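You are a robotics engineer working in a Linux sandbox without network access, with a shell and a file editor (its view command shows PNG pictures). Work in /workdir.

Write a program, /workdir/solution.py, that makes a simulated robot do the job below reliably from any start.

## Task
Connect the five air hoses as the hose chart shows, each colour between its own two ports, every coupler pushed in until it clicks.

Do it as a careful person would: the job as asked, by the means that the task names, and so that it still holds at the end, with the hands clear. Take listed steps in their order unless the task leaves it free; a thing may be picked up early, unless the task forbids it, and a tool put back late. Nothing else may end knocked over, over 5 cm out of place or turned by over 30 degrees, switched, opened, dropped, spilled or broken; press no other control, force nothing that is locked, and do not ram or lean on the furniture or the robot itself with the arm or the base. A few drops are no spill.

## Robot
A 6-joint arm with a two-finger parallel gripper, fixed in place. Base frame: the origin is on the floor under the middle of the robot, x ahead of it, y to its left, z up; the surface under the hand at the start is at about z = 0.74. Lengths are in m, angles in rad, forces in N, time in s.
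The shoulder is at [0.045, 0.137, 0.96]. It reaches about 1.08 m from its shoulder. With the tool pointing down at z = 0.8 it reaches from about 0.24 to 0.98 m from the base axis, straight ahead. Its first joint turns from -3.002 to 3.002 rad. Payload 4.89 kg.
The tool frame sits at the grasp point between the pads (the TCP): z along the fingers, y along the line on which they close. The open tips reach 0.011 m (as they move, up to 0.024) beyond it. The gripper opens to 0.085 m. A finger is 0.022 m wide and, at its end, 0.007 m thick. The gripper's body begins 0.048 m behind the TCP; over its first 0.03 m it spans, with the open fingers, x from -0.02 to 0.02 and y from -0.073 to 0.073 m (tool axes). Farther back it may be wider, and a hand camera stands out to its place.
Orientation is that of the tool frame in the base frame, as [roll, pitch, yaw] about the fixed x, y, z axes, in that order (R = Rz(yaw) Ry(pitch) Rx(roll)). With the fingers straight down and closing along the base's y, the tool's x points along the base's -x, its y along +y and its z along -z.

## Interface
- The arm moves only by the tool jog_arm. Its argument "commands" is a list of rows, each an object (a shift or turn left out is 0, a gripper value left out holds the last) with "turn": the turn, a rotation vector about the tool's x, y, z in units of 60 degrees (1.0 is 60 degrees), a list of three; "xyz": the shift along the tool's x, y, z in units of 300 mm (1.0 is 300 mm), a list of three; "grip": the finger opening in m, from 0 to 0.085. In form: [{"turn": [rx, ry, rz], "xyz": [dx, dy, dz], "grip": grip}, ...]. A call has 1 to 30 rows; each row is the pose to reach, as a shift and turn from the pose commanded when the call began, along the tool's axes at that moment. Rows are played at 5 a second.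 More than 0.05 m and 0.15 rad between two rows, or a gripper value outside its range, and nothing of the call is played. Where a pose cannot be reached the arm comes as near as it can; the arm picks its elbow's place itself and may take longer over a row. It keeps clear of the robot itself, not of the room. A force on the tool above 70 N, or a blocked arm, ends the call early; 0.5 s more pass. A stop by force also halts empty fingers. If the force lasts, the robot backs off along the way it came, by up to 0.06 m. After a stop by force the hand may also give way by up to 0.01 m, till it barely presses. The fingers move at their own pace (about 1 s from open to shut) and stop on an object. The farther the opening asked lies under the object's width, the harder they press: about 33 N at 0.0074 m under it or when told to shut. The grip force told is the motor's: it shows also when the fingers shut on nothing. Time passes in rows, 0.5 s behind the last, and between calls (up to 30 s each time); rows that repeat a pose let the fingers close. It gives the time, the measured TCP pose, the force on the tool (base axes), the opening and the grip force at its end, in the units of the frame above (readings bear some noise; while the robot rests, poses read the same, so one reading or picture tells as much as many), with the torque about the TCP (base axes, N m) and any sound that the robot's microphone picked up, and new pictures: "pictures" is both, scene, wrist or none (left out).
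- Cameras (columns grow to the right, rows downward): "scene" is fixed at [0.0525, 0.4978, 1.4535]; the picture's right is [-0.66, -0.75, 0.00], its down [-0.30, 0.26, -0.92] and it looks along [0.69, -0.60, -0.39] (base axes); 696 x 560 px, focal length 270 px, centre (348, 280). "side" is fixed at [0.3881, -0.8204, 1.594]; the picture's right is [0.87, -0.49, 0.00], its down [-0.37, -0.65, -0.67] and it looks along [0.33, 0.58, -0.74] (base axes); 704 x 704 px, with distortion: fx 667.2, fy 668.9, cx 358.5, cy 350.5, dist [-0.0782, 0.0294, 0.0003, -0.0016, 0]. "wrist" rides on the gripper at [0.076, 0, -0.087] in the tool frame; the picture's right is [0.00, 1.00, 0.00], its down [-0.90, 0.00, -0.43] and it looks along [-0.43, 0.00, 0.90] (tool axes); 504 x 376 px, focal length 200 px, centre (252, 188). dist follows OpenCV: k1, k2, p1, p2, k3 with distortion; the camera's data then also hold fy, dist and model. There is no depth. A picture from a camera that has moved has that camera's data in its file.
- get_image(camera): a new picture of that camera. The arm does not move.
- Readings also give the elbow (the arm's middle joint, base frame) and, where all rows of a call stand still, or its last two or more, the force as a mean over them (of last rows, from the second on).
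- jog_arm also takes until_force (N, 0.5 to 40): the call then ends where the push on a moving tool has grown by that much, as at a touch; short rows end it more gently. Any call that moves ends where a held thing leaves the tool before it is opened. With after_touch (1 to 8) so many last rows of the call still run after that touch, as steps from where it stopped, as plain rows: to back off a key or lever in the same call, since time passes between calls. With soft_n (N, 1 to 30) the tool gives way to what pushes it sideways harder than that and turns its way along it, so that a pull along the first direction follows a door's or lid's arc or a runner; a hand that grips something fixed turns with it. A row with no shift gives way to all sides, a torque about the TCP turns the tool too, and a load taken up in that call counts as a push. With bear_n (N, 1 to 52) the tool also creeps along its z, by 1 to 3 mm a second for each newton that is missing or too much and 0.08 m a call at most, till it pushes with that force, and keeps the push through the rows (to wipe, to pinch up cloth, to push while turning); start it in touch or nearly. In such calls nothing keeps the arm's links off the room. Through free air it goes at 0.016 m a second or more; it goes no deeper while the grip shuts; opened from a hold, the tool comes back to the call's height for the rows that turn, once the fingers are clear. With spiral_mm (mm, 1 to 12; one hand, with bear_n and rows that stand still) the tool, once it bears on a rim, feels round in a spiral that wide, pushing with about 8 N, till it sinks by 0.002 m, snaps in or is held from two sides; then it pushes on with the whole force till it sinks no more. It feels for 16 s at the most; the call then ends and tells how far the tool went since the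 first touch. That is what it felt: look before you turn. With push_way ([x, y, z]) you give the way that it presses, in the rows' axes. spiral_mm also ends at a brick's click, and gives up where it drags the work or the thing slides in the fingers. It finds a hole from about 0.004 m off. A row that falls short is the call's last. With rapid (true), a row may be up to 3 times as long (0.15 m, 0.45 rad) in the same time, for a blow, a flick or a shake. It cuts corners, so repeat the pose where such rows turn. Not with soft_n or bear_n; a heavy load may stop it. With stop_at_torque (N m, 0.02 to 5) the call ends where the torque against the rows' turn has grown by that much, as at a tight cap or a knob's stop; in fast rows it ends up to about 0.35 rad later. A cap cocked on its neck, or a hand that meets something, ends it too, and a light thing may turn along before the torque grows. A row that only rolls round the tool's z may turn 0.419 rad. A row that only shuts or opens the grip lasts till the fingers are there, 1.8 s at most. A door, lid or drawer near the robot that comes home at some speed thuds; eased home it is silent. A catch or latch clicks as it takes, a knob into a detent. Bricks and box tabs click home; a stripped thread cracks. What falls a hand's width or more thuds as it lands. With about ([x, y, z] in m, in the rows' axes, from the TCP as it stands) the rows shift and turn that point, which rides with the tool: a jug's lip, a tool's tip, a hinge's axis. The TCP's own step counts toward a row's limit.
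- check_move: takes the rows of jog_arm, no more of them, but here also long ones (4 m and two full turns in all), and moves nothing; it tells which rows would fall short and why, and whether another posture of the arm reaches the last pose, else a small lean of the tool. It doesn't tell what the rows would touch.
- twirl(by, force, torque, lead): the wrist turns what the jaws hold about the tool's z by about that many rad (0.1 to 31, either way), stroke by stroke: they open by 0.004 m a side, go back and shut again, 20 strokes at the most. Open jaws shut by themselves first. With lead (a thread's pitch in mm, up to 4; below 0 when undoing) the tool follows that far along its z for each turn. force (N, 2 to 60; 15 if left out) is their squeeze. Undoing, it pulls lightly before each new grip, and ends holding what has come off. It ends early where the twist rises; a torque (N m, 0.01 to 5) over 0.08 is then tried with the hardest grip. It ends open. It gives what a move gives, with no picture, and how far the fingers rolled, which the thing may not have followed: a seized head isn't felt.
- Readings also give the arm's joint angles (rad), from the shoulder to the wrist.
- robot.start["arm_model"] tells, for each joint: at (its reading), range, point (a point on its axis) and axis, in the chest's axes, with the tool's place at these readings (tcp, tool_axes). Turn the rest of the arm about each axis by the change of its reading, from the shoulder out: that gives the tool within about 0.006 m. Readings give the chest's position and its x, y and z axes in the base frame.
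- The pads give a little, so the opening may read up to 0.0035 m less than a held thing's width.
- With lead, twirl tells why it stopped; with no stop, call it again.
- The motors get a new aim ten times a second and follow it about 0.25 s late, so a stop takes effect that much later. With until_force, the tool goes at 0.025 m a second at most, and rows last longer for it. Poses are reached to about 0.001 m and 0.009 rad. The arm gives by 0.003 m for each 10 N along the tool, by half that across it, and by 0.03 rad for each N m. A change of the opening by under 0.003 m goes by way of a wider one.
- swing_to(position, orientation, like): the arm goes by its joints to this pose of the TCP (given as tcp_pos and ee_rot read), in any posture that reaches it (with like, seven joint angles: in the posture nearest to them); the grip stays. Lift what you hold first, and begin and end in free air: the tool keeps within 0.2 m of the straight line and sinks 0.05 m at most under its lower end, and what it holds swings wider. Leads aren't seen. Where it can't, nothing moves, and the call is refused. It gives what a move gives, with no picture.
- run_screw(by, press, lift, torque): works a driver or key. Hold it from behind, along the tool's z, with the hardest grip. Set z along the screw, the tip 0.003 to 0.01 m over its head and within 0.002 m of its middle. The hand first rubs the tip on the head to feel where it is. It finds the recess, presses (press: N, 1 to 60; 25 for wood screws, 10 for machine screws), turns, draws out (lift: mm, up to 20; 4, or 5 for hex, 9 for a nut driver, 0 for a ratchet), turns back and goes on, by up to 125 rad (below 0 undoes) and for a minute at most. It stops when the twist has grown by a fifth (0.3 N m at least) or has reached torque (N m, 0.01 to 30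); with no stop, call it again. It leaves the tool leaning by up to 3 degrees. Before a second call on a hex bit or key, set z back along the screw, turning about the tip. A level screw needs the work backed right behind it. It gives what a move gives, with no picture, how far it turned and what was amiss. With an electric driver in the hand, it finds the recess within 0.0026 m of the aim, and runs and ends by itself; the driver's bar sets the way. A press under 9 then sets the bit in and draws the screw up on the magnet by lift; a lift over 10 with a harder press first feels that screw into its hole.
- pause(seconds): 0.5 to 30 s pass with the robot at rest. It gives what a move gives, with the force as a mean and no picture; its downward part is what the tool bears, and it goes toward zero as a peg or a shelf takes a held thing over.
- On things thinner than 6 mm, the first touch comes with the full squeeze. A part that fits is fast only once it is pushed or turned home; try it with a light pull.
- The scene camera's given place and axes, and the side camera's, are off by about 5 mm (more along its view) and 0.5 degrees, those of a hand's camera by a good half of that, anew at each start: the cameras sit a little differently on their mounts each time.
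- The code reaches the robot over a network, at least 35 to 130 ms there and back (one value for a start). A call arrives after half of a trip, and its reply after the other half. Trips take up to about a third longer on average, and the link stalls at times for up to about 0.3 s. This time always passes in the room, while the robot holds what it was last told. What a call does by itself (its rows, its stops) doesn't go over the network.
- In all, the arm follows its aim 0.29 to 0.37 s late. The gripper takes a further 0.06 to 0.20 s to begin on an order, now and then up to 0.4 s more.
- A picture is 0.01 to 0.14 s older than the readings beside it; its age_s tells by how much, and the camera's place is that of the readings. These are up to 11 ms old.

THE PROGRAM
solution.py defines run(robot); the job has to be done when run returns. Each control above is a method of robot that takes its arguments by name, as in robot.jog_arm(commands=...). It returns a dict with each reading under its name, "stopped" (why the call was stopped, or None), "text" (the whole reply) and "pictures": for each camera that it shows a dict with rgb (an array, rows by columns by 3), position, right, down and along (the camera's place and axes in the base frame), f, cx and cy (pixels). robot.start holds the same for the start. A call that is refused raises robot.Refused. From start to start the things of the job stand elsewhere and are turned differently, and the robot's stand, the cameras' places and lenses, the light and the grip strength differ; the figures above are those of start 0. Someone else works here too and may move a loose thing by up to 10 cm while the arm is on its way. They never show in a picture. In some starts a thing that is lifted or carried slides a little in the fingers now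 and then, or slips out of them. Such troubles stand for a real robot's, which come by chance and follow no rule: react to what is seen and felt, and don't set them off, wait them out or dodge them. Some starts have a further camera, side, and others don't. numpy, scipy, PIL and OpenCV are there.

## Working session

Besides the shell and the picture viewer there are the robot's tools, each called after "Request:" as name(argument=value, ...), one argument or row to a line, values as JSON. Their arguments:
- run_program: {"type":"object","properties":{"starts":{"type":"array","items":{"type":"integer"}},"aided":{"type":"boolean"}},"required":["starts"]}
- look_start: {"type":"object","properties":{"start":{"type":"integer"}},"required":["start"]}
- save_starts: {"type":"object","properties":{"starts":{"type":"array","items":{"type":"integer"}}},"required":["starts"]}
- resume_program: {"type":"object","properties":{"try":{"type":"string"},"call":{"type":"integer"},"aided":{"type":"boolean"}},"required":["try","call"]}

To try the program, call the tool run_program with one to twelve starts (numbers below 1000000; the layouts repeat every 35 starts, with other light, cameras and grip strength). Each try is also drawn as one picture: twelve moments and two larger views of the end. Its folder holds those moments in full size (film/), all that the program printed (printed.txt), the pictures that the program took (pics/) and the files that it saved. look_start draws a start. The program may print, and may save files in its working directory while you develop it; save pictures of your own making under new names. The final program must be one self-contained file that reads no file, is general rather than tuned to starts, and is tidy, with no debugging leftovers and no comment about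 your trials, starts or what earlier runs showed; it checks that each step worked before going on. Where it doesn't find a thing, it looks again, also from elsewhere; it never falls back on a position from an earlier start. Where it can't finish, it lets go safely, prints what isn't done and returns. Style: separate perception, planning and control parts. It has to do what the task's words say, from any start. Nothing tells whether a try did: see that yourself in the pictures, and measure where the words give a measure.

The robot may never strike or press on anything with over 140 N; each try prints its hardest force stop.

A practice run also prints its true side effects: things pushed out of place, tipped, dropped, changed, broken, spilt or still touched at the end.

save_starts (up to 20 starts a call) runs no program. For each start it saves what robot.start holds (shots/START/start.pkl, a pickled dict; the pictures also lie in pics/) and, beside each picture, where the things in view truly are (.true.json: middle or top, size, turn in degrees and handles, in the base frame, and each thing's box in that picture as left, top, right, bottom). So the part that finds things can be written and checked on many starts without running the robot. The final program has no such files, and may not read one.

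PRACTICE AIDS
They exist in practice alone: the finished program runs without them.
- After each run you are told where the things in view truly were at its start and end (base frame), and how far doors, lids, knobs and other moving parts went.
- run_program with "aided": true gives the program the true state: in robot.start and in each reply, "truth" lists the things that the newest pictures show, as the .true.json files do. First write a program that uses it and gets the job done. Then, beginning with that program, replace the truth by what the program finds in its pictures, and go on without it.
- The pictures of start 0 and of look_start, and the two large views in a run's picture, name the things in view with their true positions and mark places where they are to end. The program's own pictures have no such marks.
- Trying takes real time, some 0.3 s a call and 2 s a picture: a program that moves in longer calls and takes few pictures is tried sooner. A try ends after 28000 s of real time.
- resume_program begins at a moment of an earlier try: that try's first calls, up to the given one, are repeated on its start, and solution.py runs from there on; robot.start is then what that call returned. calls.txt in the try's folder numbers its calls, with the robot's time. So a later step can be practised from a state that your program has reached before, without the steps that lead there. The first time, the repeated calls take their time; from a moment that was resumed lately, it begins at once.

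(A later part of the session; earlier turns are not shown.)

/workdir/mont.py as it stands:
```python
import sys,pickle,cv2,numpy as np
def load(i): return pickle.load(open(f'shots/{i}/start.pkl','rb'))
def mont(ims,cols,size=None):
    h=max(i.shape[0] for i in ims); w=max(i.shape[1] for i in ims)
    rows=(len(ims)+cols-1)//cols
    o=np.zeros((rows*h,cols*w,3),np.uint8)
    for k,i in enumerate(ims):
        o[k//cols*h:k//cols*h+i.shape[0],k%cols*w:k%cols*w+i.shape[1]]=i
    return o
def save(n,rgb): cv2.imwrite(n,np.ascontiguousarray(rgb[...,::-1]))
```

Request:
run_program(
  starts=[1012,1013,1014,1015,1016,1017,1018,1019,1020,1021,1022,1023],
)

```text
start 1012: the program ran to its end; ended at 1108 s after 613 calls; force stops 0; side effects: none; picture: runs/035_start1012/film.png
truly, at the start (base frame, m): blue hose middle [0.563, -0.141, 0.744]; blue coupler middle [0.556, 0.013, 0.747], turned -178.0 degrees; blue coupler middle [0.568, -0.294, 0.747], turned -179.0 degrees; red hose middle [0.862, -0.049, 0.744]; red coupler middle [0.893, 0.158, 0.747], turned 159.0 degrees; red coupler middle [0.828, -0.254, 0.753], turned 151.0 degrees; yellow hose middle [0.826, -0.15, 0.743]; yellow coupler middle [0.799, 0.142, 0.747], turned 180.0 degrees; yellow coupler middle [0.849, -0.443, 0.747], turned 177.0 degrees; green hose middle [0.586, -0.238, 0.744]; green coupler middle [0.617, -0.057, 0.747], turned 170.0 degrees; green coupler middle [0.554, -0.419, 0.747], turned 170.0 degrees; black hose middle [0.81, -0.166, 0.743]; black coupler middle [0.784, 0.031, 0.747], turned -176.0 degrees; black coupler middle [0.82, -0.364, 0.747], turned 173.0 degrees
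truly, at the end (base frame, m): blue hose middle [0.736, -0.092, 0.888]; blue coupler middle [0.726, -0.05, 0.805], turned 0.0 degrees; blue coupler middle [0.727, -0.118, 0.806], turned 138.0 degrees; red hose middle [0.759, -0.061, 0.886]; red coupler middle [0.727, 0.06, 0.805], turned -45.0 degrees; red coupler middle [0.727, -0.154, 0.805], turned -178.0 degrees; yellow hose middle [0.742, -0.009, 0.875]; yellow coupler middle [0.727, -0.226, 0.805], turned 1.0 degrees; yellow coupler middle [0.727, 0.17, 0.805], turned -151.0 degrees; green hose middle [0.742, -0.251, 0.896]; green coupler middle [0.727, -0.19, 0.805], turned 46.0 degrees; green coupler middle [0.727, -0.335, 0.805], turned 179.0 degrees; black hose middle [0.751, -0.341, 0.896]; black coupler middle [0.727, -0.262, 0.805], turned 42.0 degrees; black coupler middle [0.727, -0.445, 0.805], turned -180.0 degrees

start 1013: the program ran to its end; ended at 1122 s after 623 calls; force stops 0; side effects: none; picture: runs/035_start1013/film.png
truly, at the start (base frame, m): blue hose middle [0.633, -0.115, 0.746]; blue coupler middle [0.62, 0.038, 0.747], turned 179.0 degrees; blue coupler middle [0.645, -0.268, 0.748], turned -88.0 degrees; red hose middle [0.933, -0.098, 0.743]; red coupler middle [0.954, 0.109, 0.747], turned 172.0 degrees; red coupler middle [0.91, -0.306, 0.747], turned 172.0 degrees; yellow hose middle [0.892, -0.296, 0.743]; yellow coupler middle [0.856, -0.005, 0.747], turned -177.0 degrees; yellow coupler middle [0.926, -0.587, 0.747], turned -176.0 degrees; green hose middle [0.636, -0.194, 0.744]; green coupler middle [0.665, -0.014, 0.747], turned 173.0 degrees; green coupler middle [0.603, -0.375, 0.747], turned 172.0 degrees; black hose middle [0.854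, -0.378, 0.744]; black coupler middle [0.866, -0.18, 0.747], turned 174.0 degrees; black coupler middle [0.836, -0.576, 0.747], turned 173.0 degrees
truly, at the end (base frame, m): blue hose middle [0.786, -0.143, 0.887]; blue coupler middle [0.776, -0.1, 0.805], turned 0.0 degrees; blue coupler middle [0.777, -0.168, 0.805], turned 138.0 degrees; red hose middle [0.807, -0.111, 0.889]; red coupler middle [0.777, 0.01, 0.805], turned -1.0 degrees; red coupler middle [0.777, -0.204, 0.805], turned 138.0 degrees; yellow hose middle [0.77, -0.069, 0.842]; yellow coupler middle [0.777, -0.276, 0.805], turned 0.0 degrees; yellow coupler middle [0.777, 0.12, 0.805], turned -136.0 degrees; green hose middle [0.788, -0.302, 0.897]; green coupler middle [0.777, -0.24, 0.805], turned 43.0 degrees; green coupler middle [0.777, -0.385, 0.805], turned 179.0 degrees; black hose middle [0.797, -0.391, 0.897]; black coupler middle [0.777, -0.312, 0.805], turned 45.0 degrees; black coupler middle [0.777, -0.495, 0.805], turned -178.0 degrees

start 1014: the program ran to its end; ended at 1239 s after 667 calls; force stops 0; side effects: none; picture: runs/035_start1014/film.png
truly, at the start (base frame, m): blue hose middle [0.611, -0.086, 0.744]; blue coupler middle [0.564, 0.06, 0.747], turned -164.0 degrees; blue coupler middle [0.668, -0.228, 0.747], turned -155.0 degrees; red hose middle [0.871, -0.053, 0.743]; red coupler middle [0.887, 0.155, 0.747], turned 173.0 degrees; red coupler middle [0.853, -0.261, 0.747], turned 173.0 degrees; yellow hose middle [0.814, -0.188, 0.743]; yellow coupler middle [0.819, 0.105, 0.747], turned 177.0 degrees; yellow coupler middle [0.808, -0.482, 0.747], turned 177.0 degrees; green hose middle [0.64, -0.306, 0.744]; green coupler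 middle [0.56, -0.142, 0.747], turned -153.0 degrees; green coupler middle [0.695, -0.481, 0.747], turned -170.0 degrees; black hose middle [0.92, -0.208, 0.743]; black coupler middle [0.928, -0.009, 0.747], turned 175.0 degrees; black coupler middle [0.91, -0.406, 0.747], turned 176.0 degrees
truly, at the end (base frame, m): blue hose middle [0.749, -0.028, 0.884]; blue coupler middle [0.727, -0.068, 0.805], turned 0.0 degrees; blue coupler middle [0.726, 0.0, 0.805], turned 158.0 degrees; red hose middle [0.752, -0.008, 0.897]; red coupler middle [0.727, 0.11, 0.805], turned -1.0 degrees; red coupler middle [0.727, -0.104, 0.805], turned 136.0 degrees; yellow hose middle [0.755, 0.03, 0.914]; yellow coupler middle [0.726, -0.176, 0.805], turned 0.0 degrees; yellow coupler middle [0.727, 0.22, 0.805], turned 178.0 degrees; green hose middle [0.744, -0.221, 0.895]; green coupler middle [0.727, -0.14, 0.805], turned 0.0 degrees; green coupler middle [0.727, -0.285, 0.805], turned 138.0 degrees; black hose middle [0.745, -0.314, 0.899]; black coupler middle [0.727, -0.212, 0.805], turned 1.0 degrees; black coupler middle [0.727, -0.395, 0.805], turned 134.0 degrees

start 1015: the program ran to its end; ended at 1120 s after 629 calls; force stops 0; side effects: none; picture: runs/035_start1015/film.png
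truly, at the start (base frame, m): blue hose middle [0.662, -0.122, 0.744]; blue coupler middle [0.646, 0.031, 0.747], turned -174.0 degrees; blue coupler middle [0.677, -0.275, 0.747], turned -174.0 degrees; red hose middle [0.88, -0.179, 0.743]; red coupler middle [0.919, 0.026, 0.747], turned 165.0 degrees; red coupler middle [0.845, -0.384, 0.747], turned 169.0 degrees; yellow hose middle [0.828, -0.218, 0.743]; yellow coupler middle [0.833, 0.075, 0.747], turned 177.0 degrees; yellow coupler middle [0.82, -0.512, 0.747], turned 177.0 degrees; green hose middle [0.592, -0.261, 0.744]; green coupler middle [0.553, -0.082, 0.747], turned -168.0 degrees; green coupler middle [0.628, -0.441, 0.747], turned -168.0 degrees; black hose middle [0.887, -0.42, 0.743]; black coupler middle [0.9, -0.222, 0.747], turned 174.0 degrees; black coupler middle [0.872, -0.618, 0.747], turned 175.0 degrees
truly, at the end (base frame, m): blue hose middle [0.737, -0.194, 0.887]; blue coupler middle [0.726, -0.15, 0.805], turned -2.0 degrees; blue coupler middle [0.727, -0.218, 0.805], turned 117.0 degrees; red hose middle [0.756, -0.159, 0.891]; red coupler middle [0.727, -0.04, 0.805], turned -1.0 degrees; red coupler middle [0.727, -0.254, 0.805], turned 135.0 degrees; yellow hose middle [0.732, -0.119, 0.864]; yellow coupler middle [0.727, -0.326, 0.805], turned 0.0 degrees; yellow coupler middle [0.727, 0.07, 0.805], turned 180.0 degrees; green hose middle [0.745, -0.348, 0.894]; green coupler middle [0.727, -0.29, 0.805], turned 42.0 degrees; green coupler middle [0.727, -0.435, 0.805], turned -180.0 degrees; black hose middle [0.748, -0.463, 0.898]; black coupler middle [0.727, -0.362, 0.805], turned 0.0 degrees; black coupler middle [0.727, -0.545, 0.805], turned 135.0 degrees

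start 1016: the program ran to its end; ended at 1413 s after 761 calls; force stops 0; side effects: none; picture: runs/035_start1016/film.png
truly, at the start (base frame, m): blue hose middle [0.585, -0.02, 0.744]; blue coupler middle [0.56, 0.132, 0.747], turned -175.0 degrees; blue coupler middle [0.601, -0.172, 0.747], turned -178.0 degrees; red hose middle [0.844, -0.12, 0.745]; red coupler middle [0.863, 0.086, 0.747], turned 156.0 degrees; red coupler middle [0.86, -0.327, 0.748], turned -84.0 degrees; yellow hose middle [0.782, -0.217, 0.743]; yellow coupler middle [0.747, 0.075, 0.747], turned -176.0 degrees; yellow coupler middle [0.814, -0.509, 0.747], turned -176.0 degrees; green hose middle [0.556, -0.238, 0.744]; green coupler middle [0.507, -0.063, 0.747], turned -161.0 degrees; green coupler middle [0.57, -0.42, 0.747], turned 176.0 degrees; black hose middle [0.85, -0.288, 0.744]; black coupler middle [0.868, -0.091, 0.747], turned 164.0 degrees; black coupler middle [0.85, -0.487, 0.747], turned -179.0 degrees
truly, at the end (base frame, m): blue hose middle [0.691, -0.091, 0.885]; blue coupler middle [0.676, -0.05, 0.805], turned 1.0 degrees; blue coupler middle [0.677, -0.118, 0.805], turned 139.0 degrees; red hose middle [0.704, -0.061, 0.89]; red coupler middle [0.677, 0.06, 0.805], turned -45.0 degrees; red coupler middle [0.677, -0.154, 0.805], turned -177.0 degrees; yellow hose middle [0.666, -0.026, 0.842]; yellow coupler middle [0.676, -0.226, 0.805], turned 0.0 degrees; yellow coupler middle [0.676, 0.17, 0.805], turned 179.0 degrees; green hose middle [0.691, -0.249, 0.895]; green coupler middle [0.677, -0.19, 0.805], turned 41.0 degrees; green coupler middle [0.677, -0.335, 0.805], turned -180.0 degrees; black hose middle [0.712, -0.354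, 0.89]; black coupler middle [0.677, -0.445, 0.805], turned 4.0 degrees; black coupler middle [0.677, -0.262, 0.805], turned 180.0 degrees

start 1017: the program ran to its end; ended at 1127 s after 594 calls; force stops 0; side effects: none; picture: runs/035_start1017/film.png
truly, at the start (base frame, m): blue hose middle [0.581, -0.097, 0.744]; blue coupler middle [0.538, 0.05, 0.747], turned -164.0 degrees; blue coupler middle [0.623, -0.245, 0.747], turned -164.0 degrees; red hose middle [0.799, -0.157, 0.745]; red coupler middle [0.788, 0.051, 0.747], turned 179.0 degrees; red coupler middle [0.804, -0.365, 0.747], turned 168.0 degrees; yellow hose middle [0.785, -0.206, 0.743]; yellow coupler middle [0.841, 0.081, 0.747], turned 172.0 degrees; yellow coupler middle [0.723, -0.492, 0.747], turned 166.0 degrees; green hose middle [0.553, -0.214, 0.744]; green coupler middle [0.552, -0.03, 0.747], turned -179.0 degrees; green coupler middle [0.551, -0.397, 0.747], turned -180.0 degrees; black hose middle [0.834, -0.311, 0.743]; black coupler middle [0.841, -0.112, 0.747], turned 176.0 degrees; black coupler middle [0.826, -0.509, 0.747], turned 176.0 degrees
truly, at the end (base frame, m): blue hose middle [0.693, -0.089, 0.885]; blue coupler middle [0.676, -0.05, 0.805], turned 0.0 degrees; blue coupler middle [0.677, -0.118, 0.805], turned 179.0 degrees; red hose middle [0.71, -0.06, 0.886]; red coupler middle [0.677, 0.06, 0.805], turned 0.0 degrees; red coupler middle [0.677, -0.154, 0.805], turned 138.0 degrees; yellow hose middle [0.703, -0.009, 0.903]; yellow coupler middle [0.677, -0.226, 0.805], turned 0.0 degrees; yellow coupler middle [0.677, 0.17, 0.805], turned -148.0 degrees; green hose middle [0.692, -0.249, 0.895]; green coupler middle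 [0.677, -0.19, 0.805], turned 43.0 degrees; green coupler middle [0.677, -0.335, 0.805], turned -179.0 degrees; black hose middle [0.693, -0.364, 0.899]; black coupler middle [0.677, -0.262, 0.805], turned 1.0 degrees; black coupler middle [0.676, -0.445, 0.806], turned 136.0 degrees

start 1018: the program ran to its end; ended at 1122 s after 611 calls; force stops 0; side effects: none; picture: runs/035_start1018/film.png
truly, at the start (base frame, m): blue hose middle [0.551, -0.11, 0.744]; blue coupler middle [0.534, 0.042, 0.747], turned -173.0 degrees; blue coupler middle [0.567, -0.263, 0.747], turned -173.0 degrees; red hose middle [0.779, -0.178, 0.746]; red coupler middle [0.792, 0.028, 0.747], turned 162.0 degrees; red coupler middle [0.825, -0.375, 0.748], turned -64.0 degrees; yellow hose middle [0.716, -0.213, 0.744]; yellow coupler middle [0.68, 0.077, 0.747], turned -178.0 degrees; yellow coupler middle [0.806, -0.487, 0.747], turned -113.0 degrees; green hose middle [0.488, -0.369, 0.744]; green coupler middle [0.454, -0.189, 0.747], turned -170.0 degrees; green coupler middle [0.519, -0.55, 0.747], turned -170.0 degrees; black hose middle [0.744, -0.407, 0.743]; black coupler middle [0.787, -0.214, 0.747], turned 84.0 degrees; black coupler middle [0.706, -0.602, 0.747], turned 166.0 degrees
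truly, at the end (base frame, m): blue hose middle [0.636, -0.191, 0.888]; blue coupler middle [0.626, -0.15, 0.805], turned 0.0 degrees; blue coupler middle [0.627, -0.218, 0.805], turned 146.0 degrees; red hose middle [0.659, -0.151, 0.893]; red coupler middle [0.627, -0.04, 0.805], turned -45.0 degrees; red coupler middle [0.627, -0.254, 0.805], turned -177.0 degrees; yellow hose middle [0.634, -0.118, 0.862]; yellow coupler middle [0.627, -0.326, 0.805], turned 0.0 degrees; yellow coupler middle [0.627, 0.07, 0.805], turned -179.0 degrees; green hose middle [0.645, -0.349, 0.894]; green coupler middle [0.627, -0.29, 0.805], turned 31.0 degrees; green coupler middle [0.627, -0.435, 0.805], turned 180.0 degrees; black hose middle [0.662, -0.454, 0.891]; black coupler middle [0.626, -0.545, 0.805], turned 4.0 degrees; black coupler middle [0.627, -0.362, 0.805], turned -180.0 degrees

start 1019: the program ran to its end; ended at 1168 s after 620 calls; force stops 0; side effects: none; picture: runs/035_start1019/film.png
truly, at the start (base frame, m): blue hose middle [0.611, -0.224, 0.745]; blue coupler middle [0.66, -0.078, 0.747], turned 155.0 degrees; blue coupler middle [0.557, -0.368, 0.748], turned -112.0 degrees; red hose middle [0.791, -0.178, 0.752]; red coupler middle [0.806, 0.029, 0.747], turned -5.0 degrees; red coupler middle [0.764, -0.383, 0.749], turned 163.0 degrees; yellow hose middle [0.838, -0.168, 0.743]; yellow coupler middle [0.863, 0.122, 0.747], turned -179.0 degrees; yellow coupler middle [0.791, -0.457, 0.747], turned 176.0 degrees; green hose middle [0.573, -0.247, 0.744]; green coupler middle [0.57, -0.064, 0.747], turned 179.0 degrees; green coupler middle [0.575, -0.431, 0.747], turned 177.0 degrees; black hose middle [0.824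, -0.239, 0.745]; black coupler middle [0.788, -0.044, 0.747], turned -176.0 degrees; black coupler middle [0.855, -0.435, 0.747], turned -177.0 degrees
truly, at the end (base frame, m): blue hose middle [0.736, -0.142, 0.887]; blue coupler middle [0.726, -0.1, 0.805], turned -2.0 degrees; blue coupler middle [0.727, -0.168, 0.805], turned 148.0 degrees; red hose middle [0.761, -0.11, 0.886]; red coupler middle [0.727, 0.01, 0.805], turned 0.0 degrees; red coupler middle [0.727, -0.204, 0.805], turned 135.0 degrees; yellow hose middle [0.771, -0.072, 0.904]; yellow coupler middle [0.727, -0.276, 0.805], turned 0.0 degrees; yellow coupler middle [0.727, 0.12, 0.805], turned 180.0 degrees; green hose middle [0.754, -0.301, 0.891]; green coupler middle [0.727, -0.24, 0.805], turned 34.0 degrees; green coupler middle [0.727, -0.385, 0.805], turned 180.0 degrees; black hose middle [0.752, -0.413, 0.896]; black coupler middle [0.727, -0.312, 0.805], turned 0.0 degrees; black coupler middle [0.727, -0.495, 0.805], turned 136.0 degrees

start 1020: the program ran to its end; ended at 1358 s after 724 calls; force stops 0; side effects: none; picture: runs/035_start1020/film.png
truly, at the start (base frame, m): blue hose middle [0.626, -0.177, 0.744]; blue coupler middle [0.597, -0.026, 0.747], turned -169.0 degrees; blue coupler middle [0.654, -0.328, 0.747], turned -169.0 degrees; red hose middle [0.821, -0.088, 0.745]; red coupler middle [0.854, 0.117, 0.747], turned 165.0 degrees; red coupler middle [0.785, -0.294, 0.748], turned -101.0 degrees; yellow hose middle [0.803, -0.155, 0.743]; yellow coupler middle [0.809, 0.138, 0.747], turned 175.0 degrees; yellow coupler middle [0.795, -0.449, 0.747], turned 174.0 degrees; green hose middle [0.6, -0.357, 0.744]; green coupler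 middle [0.549, -0.181, 0.747], turned -164.0 degrees; green coupler middle [0.65, -0.534, 0.747], turned -164.0 degrees; black hose middle [0.932, -0.187, 0.746]; black coupler middle [0.885, 0.005, 0.747], turned 178.0 degrees; black coupler middle [0.992, -0.374, 0.748], turned -76.0 degrees
truly, at the end (base frame, m): blue hose middle [0.735, -0.12, 0.886]; blue coupler middle [0.726, -0.1, 0.805], turned 46.0 degrees; blue coupler middle [0.727, -0.168, 0.805], turned -178.0 degrees; red hose middle [0.756, -0.11, 0.888]; red coupler middle [0.727, 0.01, 0.805], turned 2.0 degrees; red coupler middle [0.726, -0.204, 0.805], turned 136.0 degrees; yellow hose middle [0.74, -0.058, 0.877]; yellow coupler middle [0.727, -0.276, 0.805], turned -1.0 degrees; yellow coupler middle [0.727, 0.12, 0.805], turned -134.0 degrees; green hose middle [0.738, -0.3, 0.897]; green coupler middle [0.727, -0.24, 0.805], turned 47.0 degrees; green coupler middle [0.727, -0.385, 0.805], turned -179.0 degrees; black hose middle [0.741, -0.407, 0.9]; black coupler middle [0.727, -0.312, 0.805], turned -27.0 degrees; black coupler middle [0.727, -0.495, 0.805], turned -122.0 degrees

start 1021: the program ran to its end; ended at 1158 s after 620 calls; force stops 0; side effects: none; picture: runs/035_start1021/film.png
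truly, at the start (base frame, m): blue hose middle [0.425, -0.186, 0.744]; blue coupler middle [0.439, -0.033, 0.747], turned 175.0 degrees; blue coupler middle [0.41, -0.339, 0.747], turned 175.0 degrees; red hose middle [0.718, -0.184, 0.751]; red coupler middle [0.735, 0.022, 0.747], turned 173.0 degrees; red coupler middle [0.722, -0.392, 0.747], turned 1.0 degrees; yellow hose middle [0.706, -0.238, 0.744]; yellow coupler middle [0.675, 0.048, 0.747], turned 173.0 degrees; yellow coupler middle [0.788, -0.518, 0.747], turned 12.0 degrees; green hose middle [0.475, -0.264, 0.744]; green coupler middle [0.537, -0.092, 0.747], turned 160.0 degrees; green coupler middle [0.411, -0.436, 0.747], turned 160.0 degrees; black hose middle [0.689, -0.329, 0.747]; black coupler middle [0.753, -0.142, 0.747], turned -25.0 degrees; black coupler middle [0.645, -0.523, 0.747], turned 174.0 degrees
truly, at the end (base frame, m): blue hose middle [0.593, -0.127, 0.885]; blue coupler middle [0.576, -0.1, 0.805], turned -23.0 degrees; blue coupler middle [0.577, -0.168, 0.805], turned -179.0 degrees; red hose middle [0.605, -0.102, 0.896]; red coupler middle [0.577, 0.01, 0.805], turned -91.0 degrees; red coupler middle [0.577, -0.204, 0.805], turned -124.0 degrees; yellow hose middle [0.592, -0.061, 0.909]; yellow coupler middle [0.576, -0.276, 0.805], turned -46.0 degrees; yellow coupler middle [0.576, 0.12, 0.805], turned -136.0 degrees; green hose middle [0.597, -0.307, 0.895]; green coupler middle [0.577, -0.24, 0.806], turned 46.0 degrees; green coupler middle [0.576, -0.385, 0.805], turned 180.0 degrees; black hose middle [0.606, -0.396, 0.893]; black coupler middle [0.577, -0.312, 0.805], turned 90.0 degrees; black coupler middle [0.577, -0.495, 0.805], turned 91.0 degrees

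start 1022: the program ran to its end; ended at 1141 s after 589 calls; force stops 0; side effects: none; picture: runs/035_start1022/film.png
truly, at the start (base frame, m): blue hose middle [0.467, -0.095, 0.744]; blue coupler middle [0.413, 0.048, 0.747], turned -162.0 degrees; blue coupler middle [0.528, -0.236, 0.747], turned -156.0 degrees; red hose middle [0.703, -0.098, 0.743]; red coupler middle [0.721, 0.109, 0.747], turned 172.0 degrees; red coupler middle [0.683, -0.306, 0.747], turned 173.0 degrees; yellow hose middle [0.675, -0.326, 0.743]; yellow coupler middle [0.66, -0.033, 0.747], turned -179.0 degrees; yellow coupler middle [0.688, -0.619, 0.747], turned -179.0 degrees; green hose middle [0.474, -0.212, 0.745]; green coupler middle [0.506, -0.033, 0.748], turned -108.0 degrees; green coupler middle [0.484, -0.393, 0.747], turned -173.0 degrees; black hose middle [0.729, -0.328, 0.743]; black coupler middle [0.74, -0.13, 0.747], turned 175.0 degrees; black coupler middle [0.717, -0.526, 0.747], turned 175.0 degrees
truly, at the end (base frame, m): blue hose middle [0.599, -0.137, 0.883]; blue coupler middle [0.576, -0.1, 0.805], turned 0.0 degrees; blue coupler middle [0.577, -0.168, 0.805], turned 175.0 degrees; red hose middle [0.612, -0.102, 0.891]; red coupler middle [0.577, 0.01, 0.805], turned 0.0 degrees; red coupler middle [0.577, -0.204, 0.805], turned 138.0 degrees; yellow hose middle [0.608, -0.061, 0.902]; yellow coupler middle [0.577, -0.276, 0.805], turned -1.0 degrees; yellow coupler middle [0.577, 0.12, 0.805], turned 180.0 degrees; green hose middle [0.597, -0.303, 0.895]; green coupler middle [0.577, -0.24, 0.805], turned 42.0 degrees; green coupler middle [0.577, -0.385, 0.805], turned -179.0 degrees; black hose middle [0.597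, -0.414, 0.898]; black coupler middle [0.577, -0.312, 0.805], turned 0.0 degrees; black coupler middle [0.577, -0.495, 0.805], turned 135.0 degrees

start 1023: the program ran to its end; ended at 1395 s after 722 calls; force stops 0; side effects: none; picture: runs/035_start1023/film.png
truly, at the start (base frame, m): blue hose middle [0.594, -0.095, 0.744]; blue coupler middle [0.565, 0.056, 0.747], turned -169.0 degrees; blue coupler middle [0.622, -0.246, 0.747], turned -169.0 degrees; red hose middle [0.877, -0.184, 0.743]; red coupler middle [0.875, 0.024, 0.747], turned 178.0 degrees; red coupler middle [0.878, -0.393, 0.747], turned 178.0 degrees; yellow hose middle [0.8, -0.203, 0.743]; yellow coupler middle [0.827, 0.089, 0.747], turned 173.0 degrees; yellow coupler middle [0.771, -0.495, 0.747], turned 173.0 degrees; green hose middle [0.548, -0.297, 0.744]; green coupler middle [0.545, -0.113, 0.747], turned -179.0 degrees; green coupler middle [0.55, -0.48, 0.747], turned -180.0 degrees; black hose middle [0.842, -0.276, 0.743]; black coupler middle [0.863, -0.078, 0.747], turned 172.0 degrees; black coupler middle [0.819, -0.473, 0.747], turned 172.0 degrees
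truly, at the end (base frame, m): blue hose middle [0.69, -0.142, 0.887]; blue coupler middle [0.676, -0.1, 0.805], turned 1.0 degrees; blue coupler middle [0.677, -0.168, 0.805], turned 144.0 degrees; red hose middle [0.709, -0.111, 0.885]; red coupler middle [0.677, 0.01, 0.805], turned -43.0 degrees; red coupler middle [0.677, -0.204, 0.805], turned -177.0 degrees; yellow hose middle [0.698, -0.06, 0.906]; yellow coupler middle [0.677, -0.276, 0.805], turned 0.0 degrees; yellow coupler middle [0.677, 0.12, 0.805], turned -152.0 degrees; green hose middle [0.692, -0.3, 0.895]; green coupler middle [0.677, -0.24, 0.805], turned 37.0 degrees; green coupler middle [0.677, -0.385, 0.805], turned -179.0 degrees; black hose middle [0.714, -0.403, 0.89]; black coupler middle [0.677, -0.495, 0.806], turned 1.0 degrees; black coupler middle [0.677, -0.312, 0.805], turned -180.0 degrees
```

```bash
cd /workdir; cmp solution.py sol.py; cmp solution.py runs/035_start1020/solution.py; ls runs/035_start1020/film; ls runs/035_start1020/pics | wc -l; ls runs/035_start1020/pics | head -6; ls runs/035_start1020/pics | tail -4; cat runs/035_start1020/pics/$(ls runs/035_start1020/pics | grep json | tail -1) | tr -d ' \n' | cut -c1-600; echo; cat runs/03[45]_start*/printed.txt | wc -c; cat dl.py
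```

```text
00_0s.png
01_37s.png
02_103s.png
03_155s.png
04_223s.png
05_308s.png
06_484s.png
07_666s.png
08_821s.png
09_960s.png
10_1187s.png
11_1358s.png
302
000_scene.json
000_scene.png
000_side.json
000_side.png
000_wrist.json
000_wrist.png
779_wrist.json
779_wrist.png
782_wrist.json
782_wrist.png
{"position":[0.5207,-0.4509,0.8903],"right":[-0.0028,1.0,-0.0016],"down":[0.0535,0.0017,0.9985],"along":[0.9985,0.0027,-0.0535],"f":200.4,"cx":252.0,"cy":188.0,"age_s":0.034}

0
from sol import *
import pickle,time,os,sys
from mont import mont,save
def load(path):
    D=pickle.load(open(path+'/log.pkl','rb')); m=Mount(); V=[]
    for e in D['log']:
        if 'wrist' not in e['pictures']: continue
        p=e['pictures']['wrist']; p['rgb']=cv2.imdecode(p['png'],1)
        v=View(p,Pose(np.array(e['tcp_pos']),Rotation.from_euler('xyz',e['ee_rot']).as_matrix()),e['opening'],m); v.tag=e['tag']; v.truth=e.get('truth'); v.e=e; V.append(v)
    m.white=table_colour(V[0])
    if os.path.exists(path+'/cal.pkl'): o,y,m.shift,m.twist=pickle.load(open(path+'/cal.pkl','rb')); rig=Rig(o,y)
    else:
        rig=calibrate(V[2:7],find_rig(V[0]),m); pickle.dump((rig.origin,rig.yaw,m.shift,m.twist),open(path+'/cal.pkl','wb'))
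    return D,V,rig,m
SURVEY=[f'runs/006_start{s}' for s in (4,10,12,14,24,27,29,30,32,34)]
def truth(V):
    T={}
    for v in V:
        for t in v.truth or []: T[t['name'],tuple(t['centre'])]=t
    return list(T.values())
def paint(v):
    o=np.full(v.rgb.shape,255.)
    for k,c in dict(black=(0,0,0),navy=(120,0,160),blue=(0,120,255),red=(255,0,0),green=(0,200,0),yellow=(255,200,0)).items():
        a=v.maps[k][...,None]; o=o*(1-a)+a*np.array(c)
    return o.astype(np.uint8)
def true_couplers(T,col):
    H=[t for t in T if t['name']==col+' hose']; out=[]
    for t in T:
        if t['name']==col+' coupler' and H:
            c=np.array(t['centre']); e=min(H[0]['corners'],key=lambda e:np.linalg.norm(c-e)); a=unit(c-e)
            out.append(Coupler(col,c+a*0.0195,a,1))
    return out
import glob
def rundir(r): return sorted(glob.glob(f'runs/*{r}'))[-1] if '_' in r else sorted(glob.glob(f'runs/*_start{r}'))[-1]
def true_chart(T):
    for t in T or []:
        if 'chart' in t['name']: return t
```

View /workdir/runs/035_start1020/film.png

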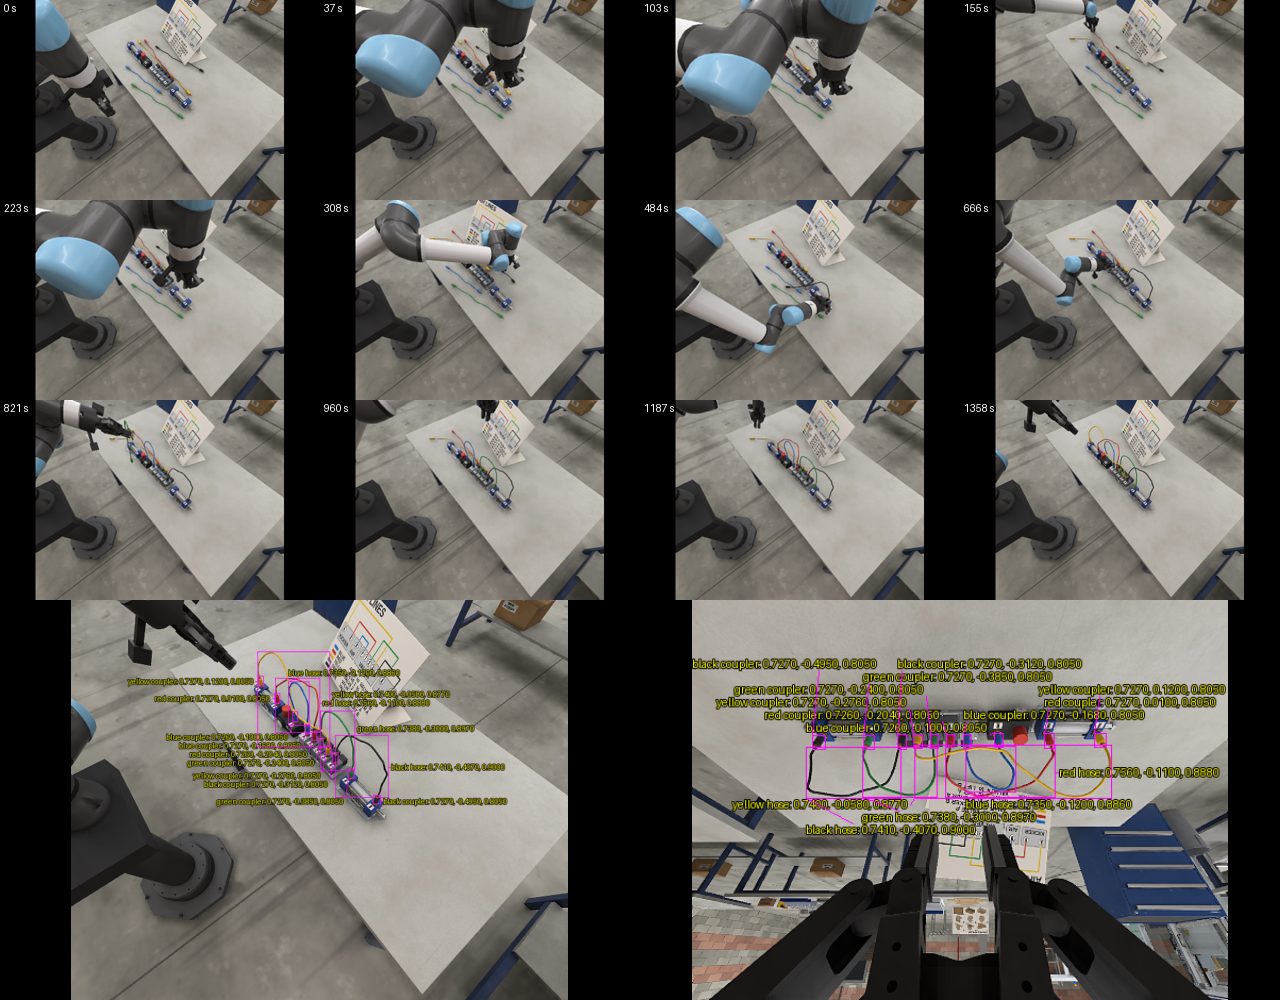

